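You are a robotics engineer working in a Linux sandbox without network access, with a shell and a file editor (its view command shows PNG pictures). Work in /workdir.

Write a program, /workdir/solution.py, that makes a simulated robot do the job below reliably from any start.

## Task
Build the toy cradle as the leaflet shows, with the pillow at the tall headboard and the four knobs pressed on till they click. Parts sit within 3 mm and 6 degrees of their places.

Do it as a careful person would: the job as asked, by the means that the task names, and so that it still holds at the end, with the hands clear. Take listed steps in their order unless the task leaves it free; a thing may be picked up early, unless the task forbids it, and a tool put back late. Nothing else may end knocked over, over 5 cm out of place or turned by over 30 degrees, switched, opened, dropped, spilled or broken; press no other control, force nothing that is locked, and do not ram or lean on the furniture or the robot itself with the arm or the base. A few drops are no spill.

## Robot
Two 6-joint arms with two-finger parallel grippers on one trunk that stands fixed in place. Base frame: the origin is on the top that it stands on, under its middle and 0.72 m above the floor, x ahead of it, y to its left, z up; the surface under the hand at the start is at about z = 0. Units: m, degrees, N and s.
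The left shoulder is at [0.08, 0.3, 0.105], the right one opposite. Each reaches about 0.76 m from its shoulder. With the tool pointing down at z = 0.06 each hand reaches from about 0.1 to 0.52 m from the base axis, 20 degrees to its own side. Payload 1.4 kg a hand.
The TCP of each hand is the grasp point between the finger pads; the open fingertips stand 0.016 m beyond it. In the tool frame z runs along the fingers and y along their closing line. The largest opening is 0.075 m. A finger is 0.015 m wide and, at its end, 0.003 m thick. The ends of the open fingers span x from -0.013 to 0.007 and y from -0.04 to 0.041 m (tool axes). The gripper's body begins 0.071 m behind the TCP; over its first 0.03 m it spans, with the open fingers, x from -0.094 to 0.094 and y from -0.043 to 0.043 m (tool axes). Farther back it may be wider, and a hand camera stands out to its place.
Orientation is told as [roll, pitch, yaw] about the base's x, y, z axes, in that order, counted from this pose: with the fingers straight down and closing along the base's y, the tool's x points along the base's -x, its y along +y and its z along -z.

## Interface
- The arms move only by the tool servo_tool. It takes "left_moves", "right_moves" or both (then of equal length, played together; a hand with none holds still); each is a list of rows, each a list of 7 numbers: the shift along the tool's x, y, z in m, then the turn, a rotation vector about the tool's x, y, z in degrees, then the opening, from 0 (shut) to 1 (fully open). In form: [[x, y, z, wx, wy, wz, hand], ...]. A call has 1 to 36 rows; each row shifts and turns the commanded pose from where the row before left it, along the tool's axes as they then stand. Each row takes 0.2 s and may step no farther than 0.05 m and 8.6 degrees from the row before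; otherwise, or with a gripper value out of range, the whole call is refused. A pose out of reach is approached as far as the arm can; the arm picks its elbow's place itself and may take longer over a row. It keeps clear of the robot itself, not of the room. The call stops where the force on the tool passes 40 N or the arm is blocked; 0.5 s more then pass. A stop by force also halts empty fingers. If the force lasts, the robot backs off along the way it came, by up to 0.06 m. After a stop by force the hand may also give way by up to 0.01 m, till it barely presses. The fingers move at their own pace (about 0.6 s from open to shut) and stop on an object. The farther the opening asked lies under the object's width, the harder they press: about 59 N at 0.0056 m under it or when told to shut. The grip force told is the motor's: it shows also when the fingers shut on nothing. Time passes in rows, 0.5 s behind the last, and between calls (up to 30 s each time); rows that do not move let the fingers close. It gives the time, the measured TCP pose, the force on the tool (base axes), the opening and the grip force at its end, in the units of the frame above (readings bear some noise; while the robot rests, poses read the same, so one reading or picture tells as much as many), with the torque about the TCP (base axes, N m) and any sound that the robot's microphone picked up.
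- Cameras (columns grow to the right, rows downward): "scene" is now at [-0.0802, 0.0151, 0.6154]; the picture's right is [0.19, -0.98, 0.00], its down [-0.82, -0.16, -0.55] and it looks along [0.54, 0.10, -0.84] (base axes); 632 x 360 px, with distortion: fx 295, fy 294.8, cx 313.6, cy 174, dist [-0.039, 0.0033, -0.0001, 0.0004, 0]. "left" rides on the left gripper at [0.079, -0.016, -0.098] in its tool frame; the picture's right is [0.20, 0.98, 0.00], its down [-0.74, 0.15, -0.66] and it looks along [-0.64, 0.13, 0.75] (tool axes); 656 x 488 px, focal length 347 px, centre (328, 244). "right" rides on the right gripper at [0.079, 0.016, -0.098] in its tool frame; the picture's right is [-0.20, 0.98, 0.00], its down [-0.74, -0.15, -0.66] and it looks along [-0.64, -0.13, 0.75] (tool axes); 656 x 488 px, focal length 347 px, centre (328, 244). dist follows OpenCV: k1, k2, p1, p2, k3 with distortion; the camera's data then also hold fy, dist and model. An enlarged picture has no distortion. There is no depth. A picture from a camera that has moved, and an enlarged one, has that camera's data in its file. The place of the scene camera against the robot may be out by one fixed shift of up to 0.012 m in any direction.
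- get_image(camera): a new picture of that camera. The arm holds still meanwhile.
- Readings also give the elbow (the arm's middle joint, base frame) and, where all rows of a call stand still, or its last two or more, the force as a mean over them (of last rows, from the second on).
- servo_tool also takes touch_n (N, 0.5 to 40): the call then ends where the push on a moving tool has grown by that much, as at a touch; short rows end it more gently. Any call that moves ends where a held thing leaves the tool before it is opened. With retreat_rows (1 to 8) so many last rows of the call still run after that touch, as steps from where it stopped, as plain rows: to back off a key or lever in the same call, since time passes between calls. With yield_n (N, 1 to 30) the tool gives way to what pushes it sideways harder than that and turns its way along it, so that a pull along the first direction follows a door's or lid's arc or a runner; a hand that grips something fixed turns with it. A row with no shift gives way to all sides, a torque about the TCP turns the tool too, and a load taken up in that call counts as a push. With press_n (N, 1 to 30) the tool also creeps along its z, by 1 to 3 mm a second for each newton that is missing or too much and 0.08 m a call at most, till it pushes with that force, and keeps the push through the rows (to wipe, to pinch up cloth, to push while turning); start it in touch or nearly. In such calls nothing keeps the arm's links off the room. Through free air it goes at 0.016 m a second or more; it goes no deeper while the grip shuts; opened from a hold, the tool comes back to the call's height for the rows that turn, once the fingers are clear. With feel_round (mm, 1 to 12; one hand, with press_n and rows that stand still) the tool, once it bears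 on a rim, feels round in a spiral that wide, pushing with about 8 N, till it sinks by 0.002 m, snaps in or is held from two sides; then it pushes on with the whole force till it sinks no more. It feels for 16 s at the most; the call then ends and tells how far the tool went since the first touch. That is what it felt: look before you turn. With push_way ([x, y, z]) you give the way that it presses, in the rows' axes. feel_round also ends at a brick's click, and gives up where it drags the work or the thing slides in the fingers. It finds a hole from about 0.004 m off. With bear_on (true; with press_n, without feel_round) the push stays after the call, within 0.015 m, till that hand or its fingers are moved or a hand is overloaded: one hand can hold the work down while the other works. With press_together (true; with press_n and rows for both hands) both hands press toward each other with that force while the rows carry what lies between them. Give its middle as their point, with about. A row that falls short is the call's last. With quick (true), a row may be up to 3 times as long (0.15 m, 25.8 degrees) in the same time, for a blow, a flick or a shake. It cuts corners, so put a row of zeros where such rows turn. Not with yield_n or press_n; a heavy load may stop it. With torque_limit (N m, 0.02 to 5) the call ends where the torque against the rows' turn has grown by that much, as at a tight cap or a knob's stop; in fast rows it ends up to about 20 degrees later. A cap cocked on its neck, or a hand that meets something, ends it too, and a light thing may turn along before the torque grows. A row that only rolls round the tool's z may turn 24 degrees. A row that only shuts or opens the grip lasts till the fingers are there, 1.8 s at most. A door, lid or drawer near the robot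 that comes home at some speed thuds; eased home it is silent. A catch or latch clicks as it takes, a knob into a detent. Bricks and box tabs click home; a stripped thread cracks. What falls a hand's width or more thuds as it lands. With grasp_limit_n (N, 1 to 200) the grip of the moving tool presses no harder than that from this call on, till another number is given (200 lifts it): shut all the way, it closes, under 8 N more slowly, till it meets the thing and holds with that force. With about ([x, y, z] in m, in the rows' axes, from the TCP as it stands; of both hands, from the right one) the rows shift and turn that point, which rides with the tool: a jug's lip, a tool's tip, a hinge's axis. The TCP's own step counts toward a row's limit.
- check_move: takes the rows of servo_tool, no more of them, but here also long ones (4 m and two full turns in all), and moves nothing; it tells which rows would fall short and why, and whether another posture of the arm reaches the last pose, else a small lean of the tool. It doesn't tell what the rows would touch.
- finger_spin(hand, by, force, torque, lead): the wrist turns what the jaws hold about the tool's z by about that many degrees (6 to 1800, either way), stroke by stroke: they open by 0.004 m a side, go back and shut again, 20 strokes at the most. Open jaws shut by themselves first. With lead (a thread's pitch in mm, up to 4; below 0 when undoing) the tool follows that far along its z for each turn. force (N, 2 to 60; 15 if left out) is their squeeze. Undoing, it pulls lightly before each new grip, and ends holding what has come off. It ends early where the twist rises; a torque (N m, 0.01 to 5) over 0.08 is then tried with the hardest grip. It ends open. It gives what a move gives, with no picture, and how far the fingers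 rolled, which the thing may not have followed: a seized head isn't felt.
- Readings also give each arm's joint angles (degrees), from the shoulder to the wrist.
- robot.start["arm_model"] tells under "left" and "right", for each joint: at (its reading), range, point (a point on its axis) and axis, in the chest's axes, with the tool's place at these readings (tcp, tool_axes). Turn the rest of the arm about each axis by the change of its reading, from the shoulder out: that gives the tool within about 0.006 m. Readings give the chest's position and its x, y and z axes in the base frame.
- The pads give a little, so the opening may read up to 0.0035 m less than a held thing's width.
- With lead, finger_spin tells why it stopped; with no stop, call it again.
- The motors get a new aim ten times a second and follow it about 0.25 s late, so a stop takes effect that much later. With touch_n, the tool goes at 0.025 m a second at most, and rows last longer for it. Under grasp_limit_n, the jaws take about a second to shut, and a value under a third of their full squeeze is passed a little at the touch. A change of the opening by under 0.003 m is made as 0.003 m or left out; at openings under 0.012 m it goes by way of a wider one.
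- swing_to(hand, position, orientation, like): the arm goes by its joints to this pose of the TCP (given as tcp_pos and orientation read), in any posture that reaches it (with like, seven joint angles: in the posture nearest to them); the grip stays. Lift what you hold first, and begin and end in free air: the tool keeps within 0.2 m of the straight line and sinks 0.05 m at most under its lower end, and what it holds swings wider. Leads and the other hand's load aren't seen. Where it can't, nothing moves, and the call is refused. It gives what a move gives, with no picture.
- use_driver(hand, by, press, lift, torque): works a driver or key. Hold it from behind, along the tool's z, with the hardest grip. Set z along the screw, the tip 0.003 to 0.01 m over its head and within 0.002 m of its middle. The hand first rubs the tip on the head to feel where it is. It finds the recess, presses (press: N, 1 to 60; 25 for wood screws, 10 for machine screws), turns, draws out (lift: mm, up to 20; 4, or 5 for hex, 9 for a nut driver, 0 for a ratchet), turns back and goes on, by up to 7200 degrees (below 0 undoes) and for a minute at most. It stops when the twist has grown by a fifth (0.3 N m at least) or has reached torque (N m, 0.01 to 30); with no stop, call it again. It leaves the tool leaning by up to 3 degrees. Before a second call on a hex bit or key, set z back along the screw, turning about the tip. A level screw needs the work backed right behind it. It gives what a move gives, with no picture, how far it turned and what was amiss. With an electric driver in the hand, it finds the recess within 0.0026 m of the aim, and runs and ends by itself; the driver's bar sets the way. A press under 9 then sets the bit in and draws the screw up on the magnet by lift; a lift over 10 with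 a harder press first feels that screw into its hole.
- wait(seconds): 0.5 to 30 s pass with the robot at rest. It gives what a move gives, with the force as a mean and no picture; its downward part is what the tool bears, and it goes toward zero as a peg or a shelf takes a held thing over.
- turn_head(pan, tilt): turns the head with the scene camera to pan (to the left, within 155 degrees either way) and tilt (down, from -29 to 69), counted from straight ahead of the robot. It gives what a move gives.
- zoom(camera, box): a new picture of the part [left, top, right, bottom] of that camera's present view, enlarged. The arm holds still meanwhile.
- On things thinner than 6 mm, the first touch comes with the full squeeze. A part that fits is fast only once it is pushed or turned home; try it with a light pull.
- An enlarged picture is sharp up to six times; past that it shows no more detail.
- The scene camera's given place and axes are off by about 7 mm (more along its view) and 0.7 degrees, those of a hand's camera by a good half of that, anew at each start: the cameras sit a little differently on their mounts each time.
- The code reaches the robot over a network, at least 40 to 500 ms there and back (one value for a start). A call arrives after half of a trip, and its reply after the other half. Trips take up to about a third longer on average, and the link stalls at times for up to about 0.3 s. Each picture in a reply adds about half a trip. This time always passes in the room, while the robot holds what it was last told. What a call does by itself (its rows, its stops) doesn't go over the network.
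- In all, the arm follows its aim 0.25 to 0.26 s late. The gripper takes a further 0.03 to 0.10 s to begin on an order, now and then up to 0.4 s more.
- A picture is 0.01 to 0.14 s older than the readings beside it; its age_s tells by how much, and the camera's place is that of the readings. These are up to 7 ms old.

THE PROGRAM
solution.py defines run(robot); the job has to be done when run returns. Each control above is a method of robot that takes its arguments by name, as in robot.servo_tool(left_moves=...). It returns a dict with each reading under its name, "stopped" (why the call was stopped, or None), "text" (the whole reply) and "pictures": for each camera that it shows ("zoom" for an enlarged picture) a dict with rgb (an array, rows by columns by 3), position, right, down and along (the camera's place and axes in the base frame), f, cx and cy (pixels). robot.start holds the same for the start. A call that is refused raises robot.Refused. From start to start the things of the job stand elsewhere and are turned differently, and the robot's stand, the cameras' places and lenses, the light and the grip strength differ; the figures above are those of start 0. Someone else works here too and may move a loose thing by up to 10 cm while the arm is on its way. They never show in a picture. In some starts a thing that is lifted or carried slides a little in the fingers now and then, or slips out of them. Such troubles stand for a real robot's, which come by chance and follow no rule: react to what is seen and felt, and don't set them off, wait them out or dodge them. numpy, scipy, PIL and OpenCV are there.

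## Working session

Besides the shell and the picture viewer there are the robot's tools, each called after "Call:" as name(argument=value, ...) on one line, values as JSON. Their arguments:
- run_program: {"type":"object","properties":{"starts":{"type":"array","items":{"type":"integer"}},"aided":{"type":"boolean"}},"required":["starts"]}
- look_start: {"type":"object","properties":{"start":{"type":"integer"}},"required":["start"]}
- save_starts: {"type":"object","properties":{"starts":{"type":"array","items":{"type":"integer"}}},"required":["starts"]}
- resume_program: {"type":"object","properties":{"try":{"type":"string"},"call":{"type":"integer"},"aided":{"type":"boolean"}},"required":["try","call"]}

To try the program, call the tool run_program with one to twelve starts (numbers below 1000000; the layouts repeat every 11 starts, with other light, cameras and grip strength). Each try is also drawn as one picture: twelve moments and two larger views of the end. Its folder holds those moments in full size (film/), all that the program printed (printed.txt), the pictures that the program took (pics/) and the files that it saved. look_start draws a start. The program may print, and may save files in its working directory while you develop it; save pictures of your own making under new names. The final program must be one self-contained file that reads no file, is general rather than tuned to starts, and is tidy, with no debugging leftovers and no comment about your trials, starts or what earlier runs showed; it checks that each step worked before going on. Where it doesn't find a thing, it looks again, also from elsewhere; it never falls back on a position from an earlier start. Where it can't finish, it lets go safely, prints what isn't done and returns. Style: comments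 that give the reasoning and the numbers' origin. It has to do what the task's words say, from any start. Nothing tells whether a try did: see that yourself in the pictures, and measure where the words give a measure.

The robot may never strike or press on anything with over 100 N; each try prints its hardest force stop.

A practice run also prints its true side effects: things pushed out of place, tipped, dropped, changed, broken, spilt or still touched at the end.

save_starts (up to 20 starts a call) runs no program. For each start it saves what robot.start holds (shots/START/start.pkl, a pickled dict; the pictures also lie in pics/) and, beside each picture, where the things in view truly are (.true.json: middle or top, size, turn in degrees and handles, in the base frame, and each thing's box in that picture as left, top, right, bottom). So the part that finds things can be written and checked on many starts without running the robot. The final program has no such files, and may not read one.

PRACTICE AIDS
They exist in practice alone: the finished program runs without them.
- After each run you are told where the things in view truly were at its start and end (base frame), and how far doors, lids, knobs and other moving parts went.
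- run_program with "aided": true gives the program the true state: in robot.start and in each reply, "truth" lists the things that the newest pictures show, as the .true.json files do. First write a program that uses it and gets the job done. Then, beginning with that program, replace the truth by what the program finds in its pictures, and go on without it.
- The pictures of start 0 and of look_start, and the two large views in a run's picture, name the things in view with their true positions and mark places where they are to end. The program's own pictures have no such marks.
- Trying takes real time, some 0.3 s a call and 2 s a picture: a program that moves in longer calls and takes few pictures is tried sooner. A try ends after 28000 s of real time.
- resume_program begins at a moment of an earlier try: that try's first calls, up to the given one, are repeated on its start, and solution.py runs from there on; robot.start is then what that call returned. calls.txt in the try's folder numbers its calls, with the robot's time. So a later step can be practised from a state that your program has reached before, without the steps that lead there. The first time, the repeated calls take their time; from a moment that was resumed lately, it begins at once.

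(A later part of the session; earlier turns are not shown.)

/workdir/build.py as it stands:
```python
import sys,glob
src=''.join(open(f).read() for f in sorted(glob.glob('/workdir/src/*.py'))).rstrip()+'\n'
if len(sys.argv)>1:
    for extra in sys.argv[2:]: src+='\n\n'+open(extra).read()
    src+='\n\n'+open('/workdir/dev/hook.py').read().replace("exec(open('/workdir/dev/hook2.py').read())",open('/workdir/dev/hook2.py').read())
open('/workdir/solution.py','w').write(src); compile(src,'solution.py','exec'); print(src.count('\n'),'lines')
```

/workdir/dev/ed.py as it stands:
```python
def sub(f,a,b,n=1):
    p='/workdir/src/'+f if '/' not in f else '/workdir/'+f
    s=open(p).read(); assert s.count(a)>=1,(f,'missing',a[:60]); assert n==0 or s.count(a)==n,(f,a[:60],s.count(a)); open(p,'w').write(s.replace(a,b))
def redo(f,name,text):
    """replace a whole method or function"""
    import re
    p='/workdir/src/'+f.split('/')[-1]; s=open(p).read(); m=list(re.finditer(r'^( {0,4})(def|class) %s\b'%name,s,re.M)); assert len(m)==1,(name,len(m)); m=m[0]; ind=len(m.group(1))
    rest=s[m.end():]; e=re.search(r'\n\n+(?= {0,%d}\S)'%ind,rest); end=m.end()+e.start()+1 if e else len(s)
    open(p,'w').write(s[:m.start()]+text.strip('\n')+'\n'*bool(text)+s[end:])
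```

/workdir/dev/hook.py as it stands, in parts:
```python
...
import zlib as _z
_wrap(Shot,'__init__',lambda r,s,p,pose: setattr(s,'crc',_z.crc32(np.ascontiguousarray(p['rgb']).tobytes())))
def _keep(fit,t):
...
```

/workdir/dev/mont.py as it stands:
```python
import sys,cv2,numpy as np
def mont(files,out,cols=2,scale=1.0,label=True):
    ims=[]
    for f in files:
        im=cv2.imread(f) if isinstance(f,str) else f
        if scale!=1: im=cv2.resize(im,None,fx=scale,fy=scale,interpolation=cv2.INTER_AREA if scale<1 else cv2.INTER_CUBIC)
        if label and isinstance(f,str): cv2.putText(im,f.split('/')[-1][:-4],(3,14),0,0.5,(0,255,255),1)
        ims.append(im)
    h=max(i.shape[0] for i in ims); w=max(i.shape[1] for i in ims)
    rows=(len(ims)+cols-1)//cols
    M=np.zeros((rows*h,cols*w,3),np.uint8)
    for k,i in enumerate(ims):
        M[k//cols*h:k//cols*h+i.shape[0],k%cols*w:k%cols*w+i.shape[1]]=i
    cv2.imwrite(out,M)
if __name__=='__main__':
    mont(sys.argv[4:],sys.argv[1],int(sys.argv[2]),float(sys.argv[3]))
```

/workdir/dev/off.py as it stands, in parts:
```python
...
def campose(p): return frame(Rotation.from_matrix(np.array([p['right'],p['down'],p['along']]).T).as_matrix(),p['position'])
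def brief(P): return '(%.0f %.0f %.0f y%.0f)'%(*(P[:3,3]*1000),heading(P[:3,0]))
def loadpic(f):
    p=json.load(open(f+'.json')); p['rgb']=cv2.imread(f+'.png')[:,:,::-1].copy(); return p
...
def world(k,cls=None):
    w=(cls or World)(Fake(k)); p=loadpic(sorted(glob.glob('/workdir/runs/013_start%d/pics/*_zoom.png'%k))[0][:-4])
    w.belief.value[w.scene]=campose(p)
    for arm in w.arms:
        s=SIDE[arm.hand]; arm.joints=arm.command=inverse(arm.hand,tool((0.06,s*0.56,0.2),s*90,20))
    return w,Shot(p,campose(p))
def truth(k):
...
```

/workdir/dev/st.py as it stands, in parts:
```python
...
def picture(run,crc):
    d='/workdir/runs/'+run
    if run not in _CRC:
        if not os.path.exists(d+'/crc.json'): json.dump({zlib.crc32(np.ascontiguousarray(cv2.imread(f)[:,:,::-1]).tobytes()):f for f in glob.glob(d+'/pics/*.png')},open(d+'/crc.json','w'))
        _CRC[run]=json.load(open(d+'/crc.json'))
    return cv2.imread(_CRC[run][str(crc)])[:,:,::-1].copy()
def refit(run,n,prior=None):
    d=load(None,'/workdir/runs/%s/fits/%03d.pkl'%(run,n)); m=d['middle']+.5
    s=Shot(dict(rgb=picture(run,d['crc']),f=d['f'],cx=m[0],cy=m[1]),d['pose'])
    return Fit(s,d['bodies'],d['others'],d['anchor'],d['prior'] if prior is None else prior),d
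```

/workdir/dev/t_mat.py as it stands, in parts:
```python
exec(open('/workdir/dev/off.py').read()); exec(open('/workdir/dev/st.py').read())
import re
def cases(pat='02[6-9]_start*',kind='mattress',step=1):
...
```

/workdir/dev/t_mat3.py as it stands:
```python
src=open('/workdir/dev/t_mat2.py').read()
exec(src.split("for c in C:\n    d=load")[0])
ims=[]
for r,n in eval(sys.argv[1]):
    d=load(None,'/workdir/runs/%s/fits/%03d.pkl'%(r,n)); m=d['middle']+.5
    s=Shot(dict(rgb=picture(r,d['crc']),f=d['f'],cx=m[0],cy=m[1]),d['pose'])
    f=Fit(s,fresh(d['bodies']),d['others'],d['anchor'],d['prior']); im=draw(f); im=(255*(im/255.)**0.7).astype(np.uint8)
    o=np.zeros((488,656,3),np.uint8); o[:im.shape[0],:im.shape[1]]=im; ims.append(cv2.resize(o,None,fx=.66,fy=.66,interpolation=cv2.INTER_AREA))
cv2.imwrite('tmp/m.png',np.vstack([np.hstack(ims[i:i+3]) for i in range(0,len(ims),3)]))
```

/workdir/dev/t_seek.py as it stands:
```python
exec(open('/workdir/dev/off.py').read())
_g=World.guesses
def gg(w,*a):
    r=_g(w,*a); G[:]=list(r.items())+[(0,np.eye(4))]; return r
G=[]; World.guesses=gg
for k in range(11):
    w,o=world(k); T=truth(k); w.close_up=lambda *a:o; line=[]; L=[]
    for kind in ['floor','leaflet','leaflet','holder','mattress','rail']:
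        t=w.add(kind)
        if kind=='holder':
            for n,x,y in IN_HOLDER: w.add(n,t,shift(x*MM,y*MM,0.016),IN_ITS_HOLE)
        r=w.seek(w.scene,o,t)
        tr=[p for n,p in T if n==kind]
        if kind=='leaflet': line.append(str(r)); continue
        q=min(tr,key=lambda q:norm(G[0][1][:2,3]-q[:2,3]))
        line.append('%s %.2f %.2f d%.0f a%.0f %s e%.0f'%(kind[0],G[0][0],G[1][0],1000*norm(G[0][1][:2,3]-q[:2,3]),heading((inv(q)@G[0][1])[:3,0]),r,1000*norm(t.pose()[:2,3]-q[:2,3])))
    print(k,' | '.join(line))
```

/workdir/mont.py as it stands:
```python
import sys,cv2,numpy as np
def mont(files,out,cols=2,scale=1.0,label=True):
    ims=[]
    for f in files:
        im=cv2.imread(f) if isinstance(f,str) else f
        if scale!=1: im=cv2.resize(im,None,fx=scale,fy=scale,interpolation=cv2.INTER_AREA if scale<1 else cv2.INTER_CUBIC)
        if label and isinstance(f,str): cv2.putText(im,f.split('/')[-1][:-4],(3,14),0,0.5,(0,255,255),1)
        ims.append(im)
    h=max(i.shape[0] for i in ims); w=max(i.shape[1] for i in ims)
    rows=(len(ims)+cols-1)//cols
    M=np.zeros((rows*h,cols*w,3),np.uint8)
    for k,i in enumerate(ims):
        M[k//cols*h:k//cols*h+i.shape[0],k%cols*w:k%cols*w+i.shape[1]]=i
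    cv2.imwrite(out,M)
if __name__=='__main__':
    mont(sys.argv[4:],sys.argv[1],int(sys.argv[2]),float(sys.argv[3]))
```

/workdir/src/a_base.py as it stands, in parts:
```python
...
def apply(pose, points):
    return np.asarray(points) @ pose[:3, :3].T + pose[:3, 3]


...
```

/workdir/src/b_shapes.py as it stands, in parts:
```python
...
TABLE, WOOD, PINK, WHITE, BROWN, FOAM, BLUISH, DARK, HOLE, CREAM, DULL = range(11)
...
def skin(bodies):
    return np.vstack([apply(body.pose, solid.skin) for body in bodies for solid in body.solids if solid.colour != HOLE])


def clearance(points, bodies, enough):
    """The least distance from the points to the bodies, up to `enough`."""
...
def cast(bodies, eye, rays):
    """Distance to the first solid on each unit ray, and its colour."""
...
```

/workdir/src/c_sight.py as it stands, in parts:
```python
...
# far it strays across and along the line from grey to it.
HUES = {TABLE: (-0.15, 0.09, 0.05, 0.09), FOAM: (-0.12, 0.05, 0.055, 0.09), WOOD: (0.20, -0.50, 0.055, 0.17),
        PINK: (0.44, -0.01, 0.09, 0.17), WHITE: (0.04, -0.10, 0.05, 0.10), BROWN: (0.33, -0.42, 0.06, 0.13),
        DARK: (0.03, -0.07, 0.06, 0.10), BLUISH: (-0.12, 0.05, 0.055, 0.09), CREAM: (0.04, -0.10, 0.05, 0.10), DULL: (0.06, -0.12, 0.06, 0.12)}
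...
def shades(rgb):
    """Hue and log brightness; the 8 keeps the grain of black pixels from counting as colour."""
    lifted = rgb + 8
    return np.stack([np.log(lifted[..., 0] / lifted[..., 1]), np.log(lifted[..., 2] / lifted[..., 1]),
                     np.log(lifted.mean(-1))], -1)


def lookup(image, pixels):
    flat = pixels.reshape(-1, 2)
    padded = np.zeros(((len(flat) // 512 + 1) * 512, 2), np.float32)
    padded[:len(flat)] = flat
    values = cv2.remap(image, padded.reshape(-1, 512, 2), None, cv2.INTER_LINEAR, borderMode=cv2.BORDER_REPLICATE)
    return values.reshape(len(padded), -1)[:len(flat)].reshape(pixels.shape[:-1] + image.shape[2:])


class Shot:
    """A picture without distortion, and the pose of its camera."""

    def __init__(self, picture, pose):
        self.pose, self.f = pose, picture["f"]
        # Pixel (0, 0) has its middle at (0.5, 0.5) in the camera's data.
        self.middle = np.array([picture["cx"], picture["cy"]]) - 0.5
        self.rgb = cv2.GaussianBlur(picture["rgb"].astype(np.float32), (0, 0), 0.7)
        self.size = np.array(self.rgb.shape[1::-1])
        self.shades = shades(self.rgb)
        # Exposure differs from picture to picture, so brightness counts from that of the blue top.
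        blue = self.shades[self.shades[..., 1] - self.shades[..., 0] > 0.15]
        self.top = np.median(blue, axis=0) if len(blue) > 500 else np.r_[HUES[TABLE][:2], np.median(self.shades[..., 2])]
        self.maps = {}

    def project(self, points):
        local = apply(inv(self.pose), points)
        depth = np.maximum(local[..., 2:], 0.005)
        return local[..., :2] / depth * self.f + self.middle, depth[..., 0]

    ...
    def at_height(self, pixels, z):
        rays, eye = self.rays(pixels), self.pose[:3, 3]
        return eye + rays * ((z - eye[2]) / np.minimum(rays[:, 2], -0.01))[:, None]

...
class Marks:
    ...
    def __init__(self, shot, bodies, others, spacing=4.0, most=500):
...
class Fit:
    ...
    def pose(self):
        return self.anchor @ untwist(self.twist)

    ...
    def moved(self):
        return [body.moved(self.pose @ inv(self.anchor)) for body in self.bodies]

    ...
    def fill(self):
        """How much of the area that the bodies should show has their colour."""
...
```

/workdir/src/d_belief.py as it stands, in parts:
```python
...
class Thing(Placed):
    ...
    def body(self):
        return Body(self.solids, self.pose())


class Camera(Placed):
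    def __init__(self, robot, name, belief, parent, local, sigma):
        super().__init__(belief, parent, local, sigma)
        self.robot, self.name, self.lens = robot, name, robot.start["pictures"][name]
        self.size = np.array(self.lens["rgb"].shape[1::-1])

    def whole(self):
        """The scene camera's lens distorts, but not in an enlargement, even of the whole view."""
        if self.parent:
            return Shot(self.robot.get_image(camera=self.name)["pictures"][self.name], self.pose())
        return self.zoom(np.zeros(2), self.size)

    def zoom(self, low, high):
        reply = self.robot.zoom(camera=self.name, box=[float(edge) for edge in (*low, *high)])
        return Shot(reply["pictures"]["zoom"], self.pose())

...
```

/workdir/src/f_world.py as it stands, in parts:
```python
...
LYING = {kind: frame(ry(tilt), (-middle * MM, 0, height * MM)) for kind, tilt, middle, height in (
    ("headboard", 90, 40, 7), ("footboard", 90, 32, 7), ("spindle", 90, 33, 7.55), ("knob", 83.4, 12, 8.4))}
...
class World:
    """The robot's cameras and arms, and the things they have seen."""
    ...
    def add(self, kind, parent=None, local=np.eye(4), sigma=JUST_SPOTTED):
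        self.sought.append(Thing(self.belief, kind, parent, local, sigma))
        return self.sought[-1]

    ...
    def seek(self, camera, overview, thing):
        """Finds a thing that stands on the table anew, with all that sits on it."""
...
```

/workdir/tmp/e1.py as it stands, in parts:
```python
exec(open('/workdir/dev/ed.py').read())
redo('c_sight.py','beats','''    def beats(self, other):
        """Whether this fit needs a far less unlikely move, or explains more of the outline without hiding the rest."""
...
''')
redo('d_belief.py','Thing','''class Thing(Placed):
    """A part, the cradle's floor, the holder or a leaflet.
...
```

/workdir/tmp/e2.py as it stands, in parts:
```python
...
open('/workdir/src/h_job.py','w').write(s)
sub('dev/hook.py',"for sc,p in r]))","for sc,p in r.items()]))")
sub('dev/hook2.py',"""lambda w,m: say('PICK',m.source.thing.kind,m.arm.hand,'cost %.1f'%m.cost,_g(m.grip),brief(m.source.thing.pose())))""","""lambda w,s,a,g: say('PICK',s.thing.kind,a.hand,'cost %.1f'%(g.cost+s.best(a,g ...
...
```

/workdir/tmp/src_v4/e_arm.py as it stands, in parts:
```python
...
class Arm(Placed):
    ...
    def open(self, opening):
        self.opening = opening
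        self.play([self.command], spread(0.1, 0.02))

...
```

View /workdir/tmp/m.png

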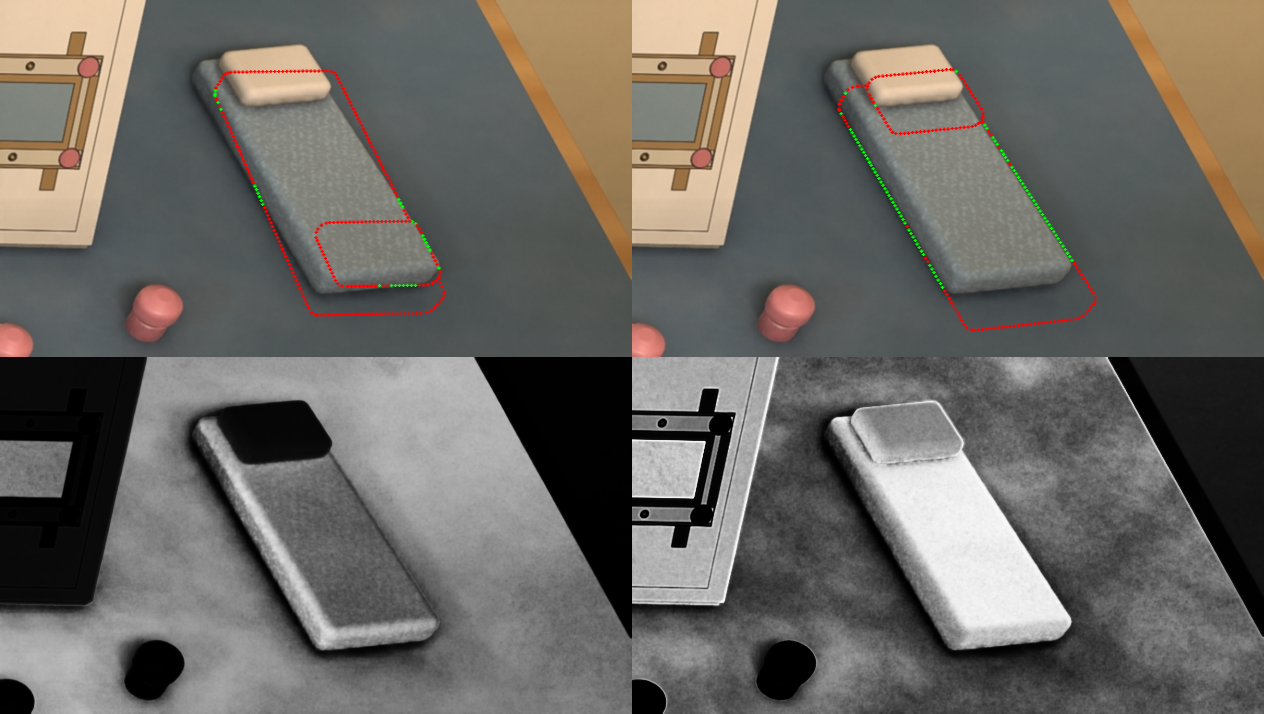

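```bash
cd /workdir; cat > dev/t_cast.py <<'E'
exec(open('/workdir/dev/off.py').read())
import collections
for d in sorted(glob.glob('runs/02[68]_start*')+glob.glob('runs/013_start*')):
    fs=sorted(glob.glob(d+'/pics/*.png')); R=collections.defaultdict(list)
    for f in fs[:14]+fs[14::12]:
        p=loadpic(f[:-4]); cam=f.split('_')[-1][:-4]; s=Shot(p,campose(p))
        px=np.stack(np.meshgrid(np.arange(4,s.size[0],8),np.arange(4,s.size[1],8)),-1).reshape(-1,2); P=s.at_height(px,0)
        ok=(P[:,0]>.05)&(P[:,0]<.5)&(abs(P[:,1])<.5); sh=s.shades[px[ok,1],px[ok,0]]
        if len(sh)<200: continue
        b=sh[:,1]-sh[:,0]; sh=sh[b>np.percentile(b,75)-0.06]; R[cam].append(np.median(sh,0)[:2])
    print(d[5:],' | '.join('%s u%.2f..%.2f v%.2f..%.2f'%(c[0],*np.percentile(np.array(v)[:,0],[10,90]),*np.percentile(np.array(v)[:,1],[10,90])) for c,v in sorted(R.items())))
E
python3 dev/t_cast.py; python3 mont.py tmp/m.png 3 0.66 runs/028_start18/pics/000_scene.png $(ls runs/028_start18/pics/*_zoom.png | head -5)
```

```text
013_start0 l u-0.15..-0.15 v0.08..0.08 | r u-0.12..-0.12 v0.05..0.06 | s u-0.15..-0.15 v0.10..0.10 | z u-0.15..-0.15 v0.09..0.09
013_start1 l u-0.15..-0.14 v0.13..0.14 | r u-0.14..-0.14 v0.10..0.11 | s u-0.17..-0.17 v0.14..0.14 | z u-0.16..-0.16 v0.13..0.13
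013_start10 l u-0.22..-0.22 v0.12..0.12 | r u-0.18..-0.17 v0.11..0.11 | s u-0.14..-0.14 v0.09..0.09 | z u-0.14..-0.14 v0.09..0.09
013_start2 l u-0.14..-0.14 v0.06..0.06 | r u-0.14..-0.14 v0.04..0.05 | s u-0.12..-0.12 v0.05..0.05 | z u-0.12..-0.11 v0.04..0.04
013_start3 l u-0.16..-0.16 v0.16..0.16 | r u-0.17..-0.17 v0.17..0.17 | s u-0.17..-0.17 v0.17..0.17 | z u-0.17..-0.17 v0.16..0.16
013_start4 l u-0.14..-0.14 v0.09..0.09 | r u-0.13..-0.13 v0.09..0.09 | s u-0.14..-0.14 v0.11..0.11 | z u-0.14..-0.13 v0.10..0.10
013_start5 l u-0.11..-0.11 v0.09..0.09 | r u-0.15..-0.15 v0.12..0.12 | s u-0.13..-0.13 v0.11..0.11 | z u-0.13..-0.12 v0.10..0.11
013_start6 l u-0.10..-0.10 v0.08..0.08 | r u-0.11..-0.11 v0.07..0.07 | s u-0.14..-0.14 v0.10..0.10 | z u-0.13..-0.13 v0.09..0.09
013_start7 l u-0.14..-0.14 v0.12..0.12 | r u-0.14..-0.13 v0.12..0.13 | s u-0.13..-0.13 v0.12..0.12 | z u-0.13..-0.12 v0.12..0.12
013_start8 l u-0.13..-0.13 v0.09..0.09 | r u-0.12..-0.12 v0.07..0.07 | s u-0.13..-0.12 v0.09..0.09 | z u-0.12..-0.12 v0.08..0.08
013_start9 l u-0.13..-0.13 v0.08..0.08 | r u-0.11..-0.11 v0.06..0.06 | s u-0.14..-0.14 v0.09..0.09 | z u-0.14..-0.13 v0.08..0.09
026_start14 l u-0.15..-0.14 v0.10..0.11 | r u-0.11..-0.10 v0.07..0.08 | s u-0.13..-0.13 v0.10..0.10 | z u-0.13..-0.12 v0.08..0.10
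026_start15 l u-0.14..-0.14 v0.08..0.09 | r u-0.10..-0.10 v0.02..0.03 | s u-0.11..-0.11 v0.08..0.08 | z u-0.11..-0.10 v0.07..0.07
026_start16 l u-0.10..-0.10 v0.09..0.09 | r u-0.13..-0.12 v0.07..0.09 | s u-0.12..-0.12 v0.09..0.09 | z u-0.12..-0.10 v0.07..0.08
026_start20 l u-0.20..-0.18 v0.11..0.12 | r u-0.16..-0.16 v0.10..0.10 | s u-0.12..-0.12 v0.10..0.10 | z u-0.12..-0.10 v0.08..0.11
028_start17 l u-0.11..-0.10 v0.07..0.08 | r u-0.09..-0.07 v0.05..0.06 | s u-0.14..-0.14 v0.09..0.09 | z u-0.14..-0.13 v0.08..0.09
028_start18 l u-0.13..-0.11 v0.07..0.08 | r u-0.05..-0.03 v-0.00..0.01 | s u-0.08..-0.07 v0.03..0.03 | z u-0.08..-0.03 v-0.00..0.04
028_start19 l u-0.12..-0.11 v0.06..0.07 | r u-0.11..-0.07 v0.03..0.07 | s u-0.18..-0.18 v0.13..0.13 | z u-0.18..-0.18 v0.12..0.13
028_start21 l u-0.16..-0.15 v0.14..0.15 | r u-0.16..-0.15 v0.13..0.14 | s u-0.21..-0.21 v0.16..0.16 | z u-0.21..-0.20 v0.15..0.16
028_start31 l u-0.19..-0.18 v0.13..0.15 | r u-0.17..-0.15 v0.12..0.13 | s u-0.18..-0.17 v0.15..0.15 | z u-0.17..-0.17 v0.13..0.14
```

View /workdir/tmp/m.png

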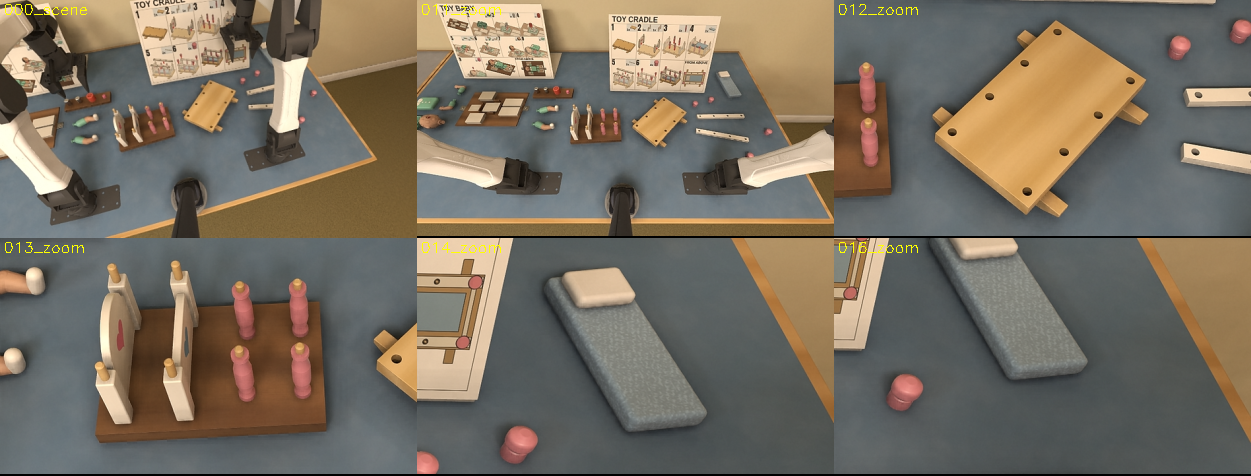

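```bash
cd /workdir; cat > dev/t_cast2.py <<'E'
exec(open('/workdir/dev/off.py').read())
rows=[]
for d in sorted(glob.glob('runs/02[68]_start*')+glob.glob('runs/013_start*')):
    k=int(d.split('start')[1])%11; p=loadpic(sorted(glob.glob(d+'/pics/*_zoom.png'))[0][:-4]); s=Shot(p,campose(p)); T=truth(k)
    def at(P,pts):
        u=s.project(apply(P,np.array(pts)))[0]; return lookup(s.shades,u)
    fl=np.median(at([q for n,q in T if n=='floor'][0],[[x,y,.036] for x in(-.04,0,.04) for y in(-.02,0,.02)]),0)
    ra=np.vstack([at(q,[[x,y,.01] for x in(-.06,0,.06) for y in np.arange(-.03,.03,.003)]) for n,q in T if n=='rail']); ra=np.median(ra[ra[:,2]>np.percentile(ra[:,2],88)],0)
    ma=np.median(at([q for n,q in T if n=='mattress'][0],[[x,y,.016] for x in(-.03,-.015,0) for y in(-.008,0,.008)]),0)
    kn=np.vstack([at(q,[[x,y,.016] for x in np.arange(-.03,.03,.003) for y in np.arange(-.03,.03,.003)]) for n,q in T if n=='knob']); kn=np.median(kn[kn[:,0]-np.minimum(-kn[:,1],0)*0>np.percentile(kn[:,0],96)],0)
    px=np.stack(np.meshgrid(np.arange(4,s.size[0],4),np.arange(4,s.size[1],4)),-1).reshape(-1,2); P=s.at_height(px,0)
    ok=(P[:,0]>.05)&(P[:,0]<.5)&(abs(P[:,1])<.5); sh=s.shades[px[ok,1],px[ok,0]]; b=sh[:,1]-sh[:,0]; tb=np.median(sh[b>np.percentile(b,75)-0.08],0)
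    rows.append(np.r_[tb[:2],fl[:2],ra[:2],ma[:2],kn[:2]])
R=np.array(rows); print(R[R[:,0].argsort()][[0,1,2,-3,-2,-1]]); print('mean',R.mean(0)); print('sd',R.std(0))
for j,n in enumerate(['wood','white','foam','pink']):
    for c in(0,1):
        a=np.polyfit(R[:,c],R[:,2+2*j+c],1); print(n,'uv'[c],'slope %.2f sd %.3f -> unit slope %.3f'%(a[0],R[:,2+2*j+c].std(),(R[:,2+2*j+c]-R[:,c]).std()),end='; ')
    print()
E
python3 dev/t_cast2.py
```

```text
[[-0.21  0.16  0.15 -0.38  0.   -0.05 -0.16  0.1   0.33  0.09]
 [-0.18  0.12  0.17 -0.43  0.02 -0.07 -0.14  0.06  0.35  0.04]
 [-0.17  0.14  0.19 -0.41  0.02 -0.06 -0.1   0.05  0.34  0.07]
 [-0.11  0.1   0.24 -0.44  0.08 -0.09 -0.06  0.03  0.41  0.03]
 [-0.11  0.07  0.24 -0.5   0.09 -0.12 -0.05  0.    0.43  0.  ]
 [-0.07  0.03  0.27 -0.5   0.12 -0.17 -0.01 -0.06  0.47 -0.05]]
mean [-0.14  0.1   0.21 -0.45  0.06 -0.1  -0.08  0.02  0.39  0.02]
sd [0.03 0.03 0.03 0.04 0.03 0.03 0.03 0.04 0.03 0.03]
wood u slope 0.92 sd 0.027 -> unit slope 0.007; wood v slope 0.96 sd 0.035 -> unit slope 0.015; 
white u slope 0.93 sd 0.028 -> unit slope 0.006; white v slope 0.90 sd 0.031 -> unit slope 0.007; 
foam u slope 1.05 sd 0.033 -> unit slope 0.013; foam v slope 0.96 sd 0.038 -> unit slope 0.021; 
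pink u slope 1.06 sd 0.033 -> unit slope 0.012; pink v slope 0.94 sd 0.032 -> unit slope 0.007; 
```

```bash
cd /workdir; cat > tmp/e3.py <<'E'
exec(open('/workdir/dev/ed.py').read())
C='c_sight.py'
sub(C,'TABLE: (-0.15, 0.09, 0.05, 0.09), FOAM: (-0.12, 0.05, 0.055, 0.09)','TABLE: (-0.14, 0.095, 0.05, 0.09), FOAM: (-0.10, 0.04, 0.055, 0.09)')
sub(C,'def lookup(image, pixels):','''def top_shade(shade):
    """The shade of the table's top, which is the only large blue area in any picture."""
    blueness = shade[..., 1] - shade[..., 0]
    return np.median(shade[blueness > np.percentile(blueness, 90) - 0.08], axis=0)


def colour_cast(picture):
    """The log gains on red, green and blue that light and camera put on a picture of the table."""
    u, v = top_shade(shades(cv2.GaussianBlur(picture["rgb"].astype(np.float32), (0, 0), 2)))[:2] - HUES[TABLE][:2]
    return np.clip([u, 0, v], -0.2, 0.2).astype(np.float32)


def lookup(image, pixels):''')
sub(C,'    def __init__(self, picture, pose):','    def __init__(self, picture, pose, tint):')
sub(C,'"""A picture without distortion, and the pose of its camera."""','"""A picture without distortion or colour cast, and the pose of its camera."""')
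sub(C,'''        self.rgb = cv2.GaussianBlur(picture["rgb"].astype(np.float32), (0, 0), 0.7)
''','''        rgb = cv2.GaussianBlur(picture["rgb"].astype(np.float32), (0, 0), 0.7)
        # Overexposed pixels are plain white under any cast.
        self.rgb = (rgb + 8) * np.exp(-tint * np.clip((255 - rgb[..., 1:2]) / 40, 0, 1)) - 8
''')
sub(C,'''        blue = self.shades[self.shades[..., 1] - self.shades[..., 0] > 0.15]
        self.top = np.median(blue, axis=0) if len(blue) > 500 else np.r_[HUES[TABLE][:2], np.median(self.shades[..., 2])]
''','''        self.top = top_shade(self.shades[::2, ::2])
        if self.top[1] - self.top[0] < 0.08:
            self.top = np.r_[HUES[TABLE][:2], np.median(self.shades[..., 2])]
''')
D='d_belief.py'
sub(D,'''        self.size = np.array(self.lens["rgb"].shape[1::-1])
''','''        self.size, self.tint = np.array(self.lens["rgb"].shape[1::-1]), colour_cast(self.lens)
''')
sub(D,'[self.name], self.pose())','[self.name], self.pose(), self.tint)')
sub(D,'["zoom"], self.pose())','["zoom"], self.pose(), self.tint)')
sub('dev/hook.py',"lambda r,s,p,pose:","lambda r,s,p,pose,t:")
sub('dev/off.py',"return w,Shot(p,campose(p))","return w,Shot(p,campose(p),w.scene.tint)")
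sub('dev/st.py',"""    s=Shot(dict(rgb=picture(run,d['crc']),f=d['f'],cx=m[0],cy=m[1]),d['pose'])
""","    s=shot_of(run,d)\n")
open('dev/st.py','a').write('''
_TINT={}; NOTINT=[0]
def shot_of(run,d):
    cam=d['t'].split()[1]; m=d['middle']+.5
    if (run,cam) not in _TINT: _TINT[run,cam]=colour_cast(loadpic('/workdir/runs/%s/pics/000_%s'%(run,cam)))
    return Shot(dict(rgb=picture(run,d['crc']),f=d['f'],cx=m[0],cy=m[1]),d['pose'],_TINT[run,cam]*(1-NOTINT[0]))
''')
for f,r in(('dev/t_mat2.py','c[0]'),('dev/t_mat3.py','r')):
    sub(f,"s=Shot(dict(rgb=picture(%s,d['crc']),f=d['f'],cx=m[0],cy=m[1]),d['pose'])"%r,"s=shot_of(%s,d)"%r)
E
python3 tmp/e3.py; cat > dev/t_all.py <<'E'
exec(open('/workdir/dev/t_mat.py').read().split("if __name__")[0])
for d in sorted(glob.glob('runs/028_start*')): print(d[5:],[colour_cast(loadpic(d+'/pics/000_'+c))[::2] for c in('left','right','scene')])
for kind in['floor','holder','headboard','footboard','spindle','rail','knob']:
    C=[c for c in cases(kind=kind) if c[4]>.5]; C=C[::1+len(C)//40]; out=[]
    for NOTINT[0] in(1,0):
        v=np.array([(f.support,f.fill()) for f in (refit(c[0],c[1])[0] for c in C)]); out.append('sup %.3f min %.2f fill %.3f min %.2f'%(v[:,0].mean(),v[:,0].min(),v[:,1].mean(),v[:,1].min()))
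    print(kind,len(C),'old %.3f |'%np.mean([c[4] for c in C]),' | '.join(out))
E
python3 dev/t_all.py; python3 dev/t_mat2.py;  python3 dev/t_seek.py | cut -c1-200
```

```text
028_start17 [array([ 0.03, -0.02], dtype=float32), array([ 0.06, -0.03], dtype=float32), array([-0.  ,  0.01], dtype=float32)]
028_start18 [array([ 0.03, -0.03], dtype=float32), array([ 0.11, -0.09], dtype=float32), array([ 0.07, -0.06], dtype=float32)]
028_start19 [array([ 0.02, -0.03], dtype=float32), array([ 0.03, -0.04], dtype=float32), array([-0.05,  0.04], dtype=float32)]
028_start21 [array([-0.02,  0.05], dtype=float32), array([-0.01,  0.04], dtype=float32), array([-0.07,  0.08], dtype=float32)]
028_start31 [array([-0.05,  0.05], dtype=float32), array([-0.01,  0.02], dtype=float32), array([-0.04,  0.05], dtype=float32)]
0 f 0.78 0.66 d13 a1 True e10 | True | True | h 0.76 0.50 d10 a1 True e8 | m 0.88 0.68 d11 a-1 True e10 | r 1.16 1.14 d10 a2 True e10
1 f 0.90 0.66 d4 a0 True e4 | True | True | h 0.83 0.53 d6 a2 True e6 | m 0.79 0.61 d14 a1 True e13 | r 1.04 0.89 d11 a-1 True e10
2 f 0.95 0.65 d4 a0 True e4 | True | True | h 0.73 0.54 d6 a3 True e8 | m 0.89 0.67 d13 a-1 True e11 | r 1.15 1.12 d6 a180 True e7
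3 f 0.91 0.66 d20 a-177 True e19 | True | True | h 0.76 0.52 d21 a3 True e18 | m 1.00 0.72 d24 a3 True e21 | r 1.18 1.04 d20 a-180 True e20
4 f 0.83 0.66 d9 a0 True e8 | True | True | h 0.72 0.50 d6 a3 True e6 | m 1.00 0.72 d4 a-0 True e6 | r 1.14 1.10 d8 a-179 True e8
5 f 0.87 0.65 d11 a0 True e7 | True | True | h 0.86 0.51 d14 a-0 True e14 | m 0.78 0.67 d16 a-3 True e15 | r 1.18 1.10 d14 a0 True e14
6 f 0.81 0.60 d9 a180 True e10 | True | True | h 0.71 0.52 d7 a-2 True e8 | m 0.91 0.69 d17 a2 True e14 | r 1.15 1.03 d11 a179 True e10
7 f 0.99 0.68 d4 a1 True e4 | True | True | h 0.90 0.52 d3 a3 True e3 | m 0.81 0.66 d5 a4 True e4 | r 1.06 1.01 d3 a179 True e3
8 f 0.88 0.63 d11 a-2 True e11 | True | True | h 0.75 0.45 d18 a2 True e17 | m 0.97 0.71 d16 a2 False e88 | r 1.14 0.99 d12 a2 True e11
9 f 0.90 0.64 d8 a3 True e6 | True | True | h 0.75 0.50 d10 a2 True e12 | m 0.91 0.66 d10 a2 True e7 | r 1.15 1.02 d9 a0 True e10
10 f 0.93 0.65 d5 a176 True e6 | True | True | h 0.72 0.52 d7 a-4 True e5 | m 0.96 0.71 d11 a-4 True e9 | r 1.16 1.13 d7 a178 True e6Traceback (most recent call last):
  File "/workdir/dev/t_all.py", line 6, in <module>
    v=np.array([(f.support,f.fill()) for f in (refit(c[0],c[1])[0] for c in C)]); out.append('sup %.3f min %.2f fill %.3f min %.2f'%(v[:,0].mean(),v[:,0].min(),v[:,1].mean(),v[:,1].min()))
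                                              ^^^^^^^^^^^^^^^^^^^^^^^^^^^^^^^^
  File "/workdir/dev/t_all.py", line 6, in <genexpr>
    v=np.array([(f.support,f.fill()) for f in (refit(c[0],c[1])[0] for c in C)]); out.append('sup %.3f min %.2f fill %.3f min %.2f'%(v[:,0].mean(),v[:,0].min(),v[:,1].mean(),v[:,1].min()))
                                               ~~~~~^^^^^^^^^^^
  File "<string>", line 29, in refit
  File "<string>", line 35, in shot_of
  File "<string>", line 9, in loadpic
FileNotFoundError: [Errno 2] No such file or directory: '/workdir/runs/027_start20/pics/000_scene.json'
Traceback (most recent call last):
  File "/workdir/dev/t_mat2.py", line 17, in <module>
    s=shot_of(c[0],d); B=fresh(d['bodies'])
  File "<string>", line 35, in shot_of
  File "<string>", line 9, in loadpic
FileNotFoundError: [Errno 2] No such file or directory: '/workdir/runs/027_start20/pics/000_left.json'
```

```bash
cd /workdir; sed -i "s|%(run,cam)))|%(run.replace('027','026'),cam)))|" dev/st.py; python3 dev/t_all.py | tail -7; python3 dev/t_mat2.py; python3 - <<'E'
exec(open('/workdir/dev/off.py').read())
_m=World.measure
def m(w,*a):
    f=_m(w,*a)
    if a[2].kind in('mattress','leaflet'): print('  ',a[2].kind,len(f.marks),'sup %.2f fill %.2f'%(f.support,f.fill()),brief(f.pose),[(o.kind,round(clearance(skin(f.moved()),[o.body()],.02)*1000)) for o in w.things if o.kind=='leaflet'])
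    return f
World.measure=m
w,o=world(8); w.close_up=lambda *a:o
for kind in ['floor','leaflet','leaflet','mattress']: w.seek(w.scene,o,w.add(kind))
E
```

```text
floor 40 old 0.923 | sup 0.924 min 0.79 fill 0.960 min 0.88 | sup 0.925 min 0.79 fill 0.963 min 0.87
holder 38 old 0.954 | sup 0.958 min 0.84 fill 0.970 min 0.86 | sup 0.959 min 0.84 fill 0.970 min 0.92
headboard 37 old 0.941 | sup 0.941 min 0.83 fill 0.939 min 0.82 | sup 0.944 min 0.85 fill 0.940 min 0.77
footboard 35 old 0.939 | sup 0.939 min 0.75 fill 0.951 min 0.86 | sup 0.941 min 0.75 fill 0.958 min 0.84
spindle 39 old 0.903 | sup 0.902 min 0.75 fill 0.961 min 0.84 | sup 0.907 min 0.76 fill 0.971 min 0.91
rail 39 old 0.951 | sup 0.950 min 0.77 fill 0.992 min 0.90 | sup 0.952 min 0.79 fill 0.993 min 0.90
knob 40 old 0.968 | sup 0.965 min 0.83 fill 0.993 min 0.91 | sup 0.964 min 0.83 fill 0.993 min 0.93
  low ('028_start17', 189, True, 'held') 0.62
  low ('028_start17', 262, False, 'seat') 0.56
  low ('028_start19', 212, False, 'seat') 0.56
  low ('028_start31', 167, False, 'held') 0.57
  low ('028_start31', 207, False, 'seat') 0.57
('seek', False) 8 sup 0.90 min 0.82 sur 3.10 | spread x 0.0 max 0.0 | shift 0.5 max 1.0 | fill min 1.00
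('table', True) 21 sup 0.92 min 0.76 sur 2.04 | spread x 0.2 max 1.9 | shift 0.1 max 0.9 | fill min 0.94
('held', True) 21 sup 0.87 min 0.62 sur 1.68 | spread x 0.5 max 5.0 | shift 0.4 max 1.8 | fill min 0.93
('held', False) 17 sup 0.87 min 0.57 sur 1.52 | spread x 0.7 max 5.4 | shift 0.8 max 3.3 | fill min 0.90
('seat', True) 10 sup 0.97 min 0.82 sur 1.37 | spread x 0.2 max 1.9 | shift 0.2 max 1.4 | fill min 0.96
('seat', False) 15 sup 0.78 min 0.56 sur 2.09 | spread x 0.0 max 0.1 | shift 1.0 max 5.7 | fill min 0.83
('', True) 3 sup 0.96 min 0.92 sur 1.88 | spread x 0.0 max 0.0 | shift 0.0 max 0.1 | fill min 0.92
('', False) 3 sup 0.80 min 0.74 sur 1.36 | spread x 0.1 max 0.1 | shift 0.3 max 0.5 | fill min 0.95
   leaflet 110 sup 1.00 fill 0.96 (453 115 2 y-4) []
   leaflet 92 sup 0.55 fill 0.78 (462 718 -1 y1) [('leaflet', 20)]
   mattress 17 sup 1.00 fill 1.00 (401 -205 -1 y-62) [('leaflet', 20), ('leaflet', 20)]
   mattress 19 sup 0.63 fill 0.85 (385 -179 -2 y119) [('leaflet', 20), ('leaflet', 20)]
   mattress 16 sup 0.44 fill 0.93 (481 -252 -0 y158) [('leaflet', 20), ('leaflet', 20)]
   mattress 31 sup 0.16 fill 0.70 (464 -259 -0 y-24) [('leaflet', 20), ('leaflet', 20)]
   mattress 19 sup 0.47 fill 0.97 (474 -223 -0 y-157) [('leaflet', 20), ('leaflet', 20)]
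   mattress 19 sup 0.21 fill 0.73 (465 -230 -0 y21) [('leaflet', 20), ('leaflet', 20)]
   mattress 32 sup 0.28 fill 0.98 (410 -202 -0 y-93) [('leaflet', 20), ('leaflet', 20)]
   mattress 30 sup 0.20 fill 0.87 (399 -204 -0 y85) [('leaflet', 20), ('leaflet', 20)]
   mattress 23 sup 0.35 fill 0.99 (379 -225 -0 y-33) [('leaflet', 20), ('leaflet', 20)]
   mattress 18 sup 0.33 fill 0.90 (404 -200 -0 y149) [('leaflet', 20), ('leaflet', 20)]
   mattress 32 sup 0.47 fill 0.77 (454 -297 -0 y121) [('leaflet', 20), ('leaflet', 20)]
   mattress 29 sup 0.28 fill 0.66 (452 -277 -1 y-49) [('leaflet', 20), ('leaflet', 20)]
```

```bash
cd /workdir
rm -f dev/resume.txt; python3 build.py dev
```

```text
2061 lines
```

Call:
run_program(starts=[18,12], aided=true)

```text
start 18: the program ran to its end; ended at 2019 s after 739 calls; force stops 0; side effects: none; picture: runs/029_start18/film.png
truly, at the start (base frame, m): cradle floor middle [0.287, -0.144, 0.018], turned 137.0 degrees; headboard middle [0.258, 0.171, 0.054], turned -87.0 degrees; footboard middle [0.261, 0.122, 0.053], turned -87.0 degrees; spindle middle [0.234, 0.07, 0.048], turned -87.0 degrees; spindle middle [0.294, 0.073, 0.048], turned -87.0 degrees; spindle middle [0.237, 0.024, 0.048], turned -87.0 degrees; spindle middle [0.297, 0.027, 0.048], turned -87.0 degrees; cradle mattress middle [0.495, -0.482, 0.013], turned -172.0 degrees; cradle rail middle [0.233, -0.375, 0.005], turned -102.0 degrees; cradle rail middle [0.319, -0.396, 0.005], turned -89.0 degrees; cradle knob middle [0.378, -0.304, 0.012], turned 34.0 degrees; cradle knob middle [0.4, -0.378, 0.012], turned 128.0 degrees; cradle knob middle [0.149, -0.445, 0.012], turned -116.0 degrees; cradle knob middle [0.245, -0.554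, 0.012], turned 78.0 degrees; voice drum middle [0.438, 0.285, 0.025], turned -90.0 degrees; steel weight middle [0.438, 0.33, 0.025], turned -90.0 degrees
truly, at the end (base frame, m): cradle floor middle [0.286, -0.144, 0.018], turned 137.0 degrees; headboard middle [0.225, -0.087, 0.074], turned 137.0 degrees; footboard middle [0.347, -0.202, 0.073], turned -43.0 degrees; spindle middle [0.337, -0.13, 0.068], turned -118.0 degrees; spindle middle [0.297, -0.092, 0.068], turned -103.0 degrees; spindle middle [0.276, -0.196, 0.068], turned -103.0 degrees; spindle middle [0.235, -0.158, 0.068], turned -73.0 degrees; cradle mattress middle [0.285, -0.146, 0.049], turned -43.0 degrees; cradle rail middle [0.256, -0.177, 0.107], turned -43.0 degrees; cradle rail middle [0.317, -0.111, 0.107], turned -43.0 degrees; cradle knob middle [0.378, -0.169, 0.124], turned 51.0 degrees; cradle knob middle [0.316, -0.235, 0.124], turned 161.0 degrees; cradle knob middle [0.194, -0.12, 0.124], turned 108.0 degrees; cradle knob middle [0.256, -0.054, 0.124], turned -176.0 degrees; doll head middle [0.278, 0.725, 0.03], turned -90.0 degrees; doll back middle [0.278, 0.825, 0.012], turned -90.0 degrees
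The cradle is built.

start 12: the program ran to its end; ended at 1762 s after 632 calls; force stops 0; side effects: none; picture: runs/029_start12/film.png
truly, at the start (base frame, m): cradle floor middle [0.273, -0.191, 0.018], turned 0.0 degrees; headboard middle [0.206, 0.078, 0.054], turned -122.0 degrees; footboard middle [0.179, 0.036, 0.053], turned -122.0 degrees; spindle middle [0.127, 0.01, 0.048], turned -122.0 degrees; spindle middle [0.177, -0.023, 0.048], turned -122.0 degrees; spindle middle [0.102, -0.029, 0.048], turned -122.0 degrees; spindle middle [0.152, -0.061, 0.048], turned -122.0 degrees; cradle mattress middle [0.59, -0.474, 0.013], turned -7.0 degrees; cradle rail middle [0.415, -0.138, 0.005], turned 97.0 degrees; cradle rail middle [0.262, -0.396, 0.005], turned 9.0 degrees; cradle knob middle [0.337, -0.343, 0.012], turned -24.0 degrees; cradle knob middle [0.391, -0.42, 0.012], turned 62.0 degrees; cradle knob middle [0.306, -0.533, 0.012], turned 37.0 degrees; steel weight middle [0.388, 0.28, 0.025], turned -90.0 degrees; steel weight middle [0.388, 0.32, 0.025], turned -90.0 degrees; voice drum middle [0.388, 0.235, 0.025], turned -90.0 degrees
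truly, at the end (base frame, m): cradle floor middle [0.273, -0.191, 0.018], turned 0.0 degrees; headboard middle [0.189, -0.191, 0.074], turned 180.0 degrees; footboard middle [0.357, -0.191, 0.073], turned 180.0 degrees; spindle middle [0.301, -0.236, 0.068], turned 180.0 degrees; spindle middle [0.245, -0.146, 0.068], turned -135.0 degrees; spindle middle [0.301, -0.146, 0.068], turned -180.0 degrees; spindle middle [0.245, -0.236, 0.068], turned 180.0 degrees; cradle mattress middle [0.272, -0.192, 0.049], turned 0.0 degrees; cradle rail middle [0.273, -0.146, 0.107], turned 0.0 degrees; cradle rail middle [0.272, -0.236, 0.107], turned 0.0 degrees; cradle knob middle [0.189, -0.236, 0.124], turned 19.0 degrees; cradle knob middle [0.189, -0.146, 0.124], turned 135.0 degrees; cradle knob middle [0.357, -0.146, 0.124], turned 111.0 degrees; cradle knob middle [0.357, -0.236, 0.124], turned -37.0 degrees; doll head middle [0.228, 0.675, 0.03], turned -90.0 degrees; doll back middle [0.228, 0.775, 0.012], turned -90.0 degrees
The cradle is built.
```

```bash
cd /workdir; ./sm 029; awk '/AUDIT/{p=1} p' runs/029_start18/log.txt | grep -E 'sees|misfit' | awk '{ if ($2=="misfit") printf "m%s ", $3; else printf "| %s %s sup%s ", $5,$6,$8 }'; echo; awk '/AUDIT/{p=1} p' runs/029_start12/log.txt | grep -E 'sees|misfit' | awk '{ if ($2=="misfit") printf "m%s ", $3; else printf "| %s %s sup%s ", $5,$6,$8 }'; ls runs/029_start18/state runs/029_start12/state | tr '\n' ' '
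```

```text
== 029_start12 hfssssmrrkkkk worst misfit 0.33 snaps 4 ['632 END clock 1760.9 cpu 57']
    293 SETDOWN mattress (346.0 66.0 0.0 yaw -120.0 lean 0.0) < SETDOWN mattress (346.0 66.0
    307 !! set_down Setback the mattress isn't where it was  < SETDOWN mattress (346.0 66.0
== 029_start18 hfssssmrrkkkk worst misfit 0.72 snaps 4 ['739 END clock 2018.8 cpu 91']
    82 !! fit_in Setback the cradle has moved  < FIT footboard [-84. 0.
    306 !! pick Setback the mattress has moved  < PICK mattress right cost
    362 !! check_seat Setback the mattress doesn't sit right  < FIT mattress [ 0.
    384 !! check_seat Setback the mattress doesn't sit right  < FIT mattress [ 0.
    417 !! home_in Setback the rail has moved  < PICK rail right cost
    675 !! pick Setback the knob isn't where it was  < PICK knob right cost
    686 seek knob False (269.6 263.7 8.4 yaw 129.0 lean 83.4) < PICK knob right cost
| floor n=333 sup0.94 | headboard n=88 sup0.98 m0.14 | footboard n=68 sup0.97 m0.21 | spindle n=20 sup0.90 m0.05 | spindle n=22 sup1.00 m0.11 | spindle n=11 sup0.91 m0.00 | spindle n=15 sup1.00 m0.00 | mattress n=59 sup0.98 m0.84 | rail n=85 sup0.91 m0.21 | rail n=82 sup1.00 m0.04 | knob n=24 sup1.00 m0.06 | knob n=27 sup1.00 m0.11 | knob n=21 sup1.00 m0.07 | knob n=28 sup0.96 m0.18 
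| floor n=368 sup0.95 | headboard n=96 sup0.96 m0.07 | footboard n=74 sup0.92 m0.08 | spindle n=20 sup0.90 m0.43 | spindle n=30 sup0.97 m0.13 | spindle n=27 sup0.81 m0.12 | spindle n=21 sup0.76 m0.20 | mattress n=62 sup0.97 m0.34 | rail n=85 sup0.95 m0.10 | rail n=109 sup0.99 m0.04 | knob n=30 sup0.97 m0.22 | knob n=28 sup1.00 m0.05 | knob n=24 sup1.00 m0.08 | knob n=30 sup0.93 m0.16 runs/029_start12/state: 106.pkl 148.pkl 18.pkl 187.pkl 231.pkl 275.pkl 309.pkl 349.pkl 396.pkl 441.pkl 488.pkl 533.pkl 584.pkl 63.pkl  runs/029_start18/state: 108.pkl 155.pkl 18.pkl 197.pkl 248.pkl 301.pkl 308.pkl 364.pkl 386.pkl 406.pkl 421.pkl 477.pkl 524.pkl 574.pkl 59.pkl 622.pkl 668.pkl 678.pkl 84.pkl 
```

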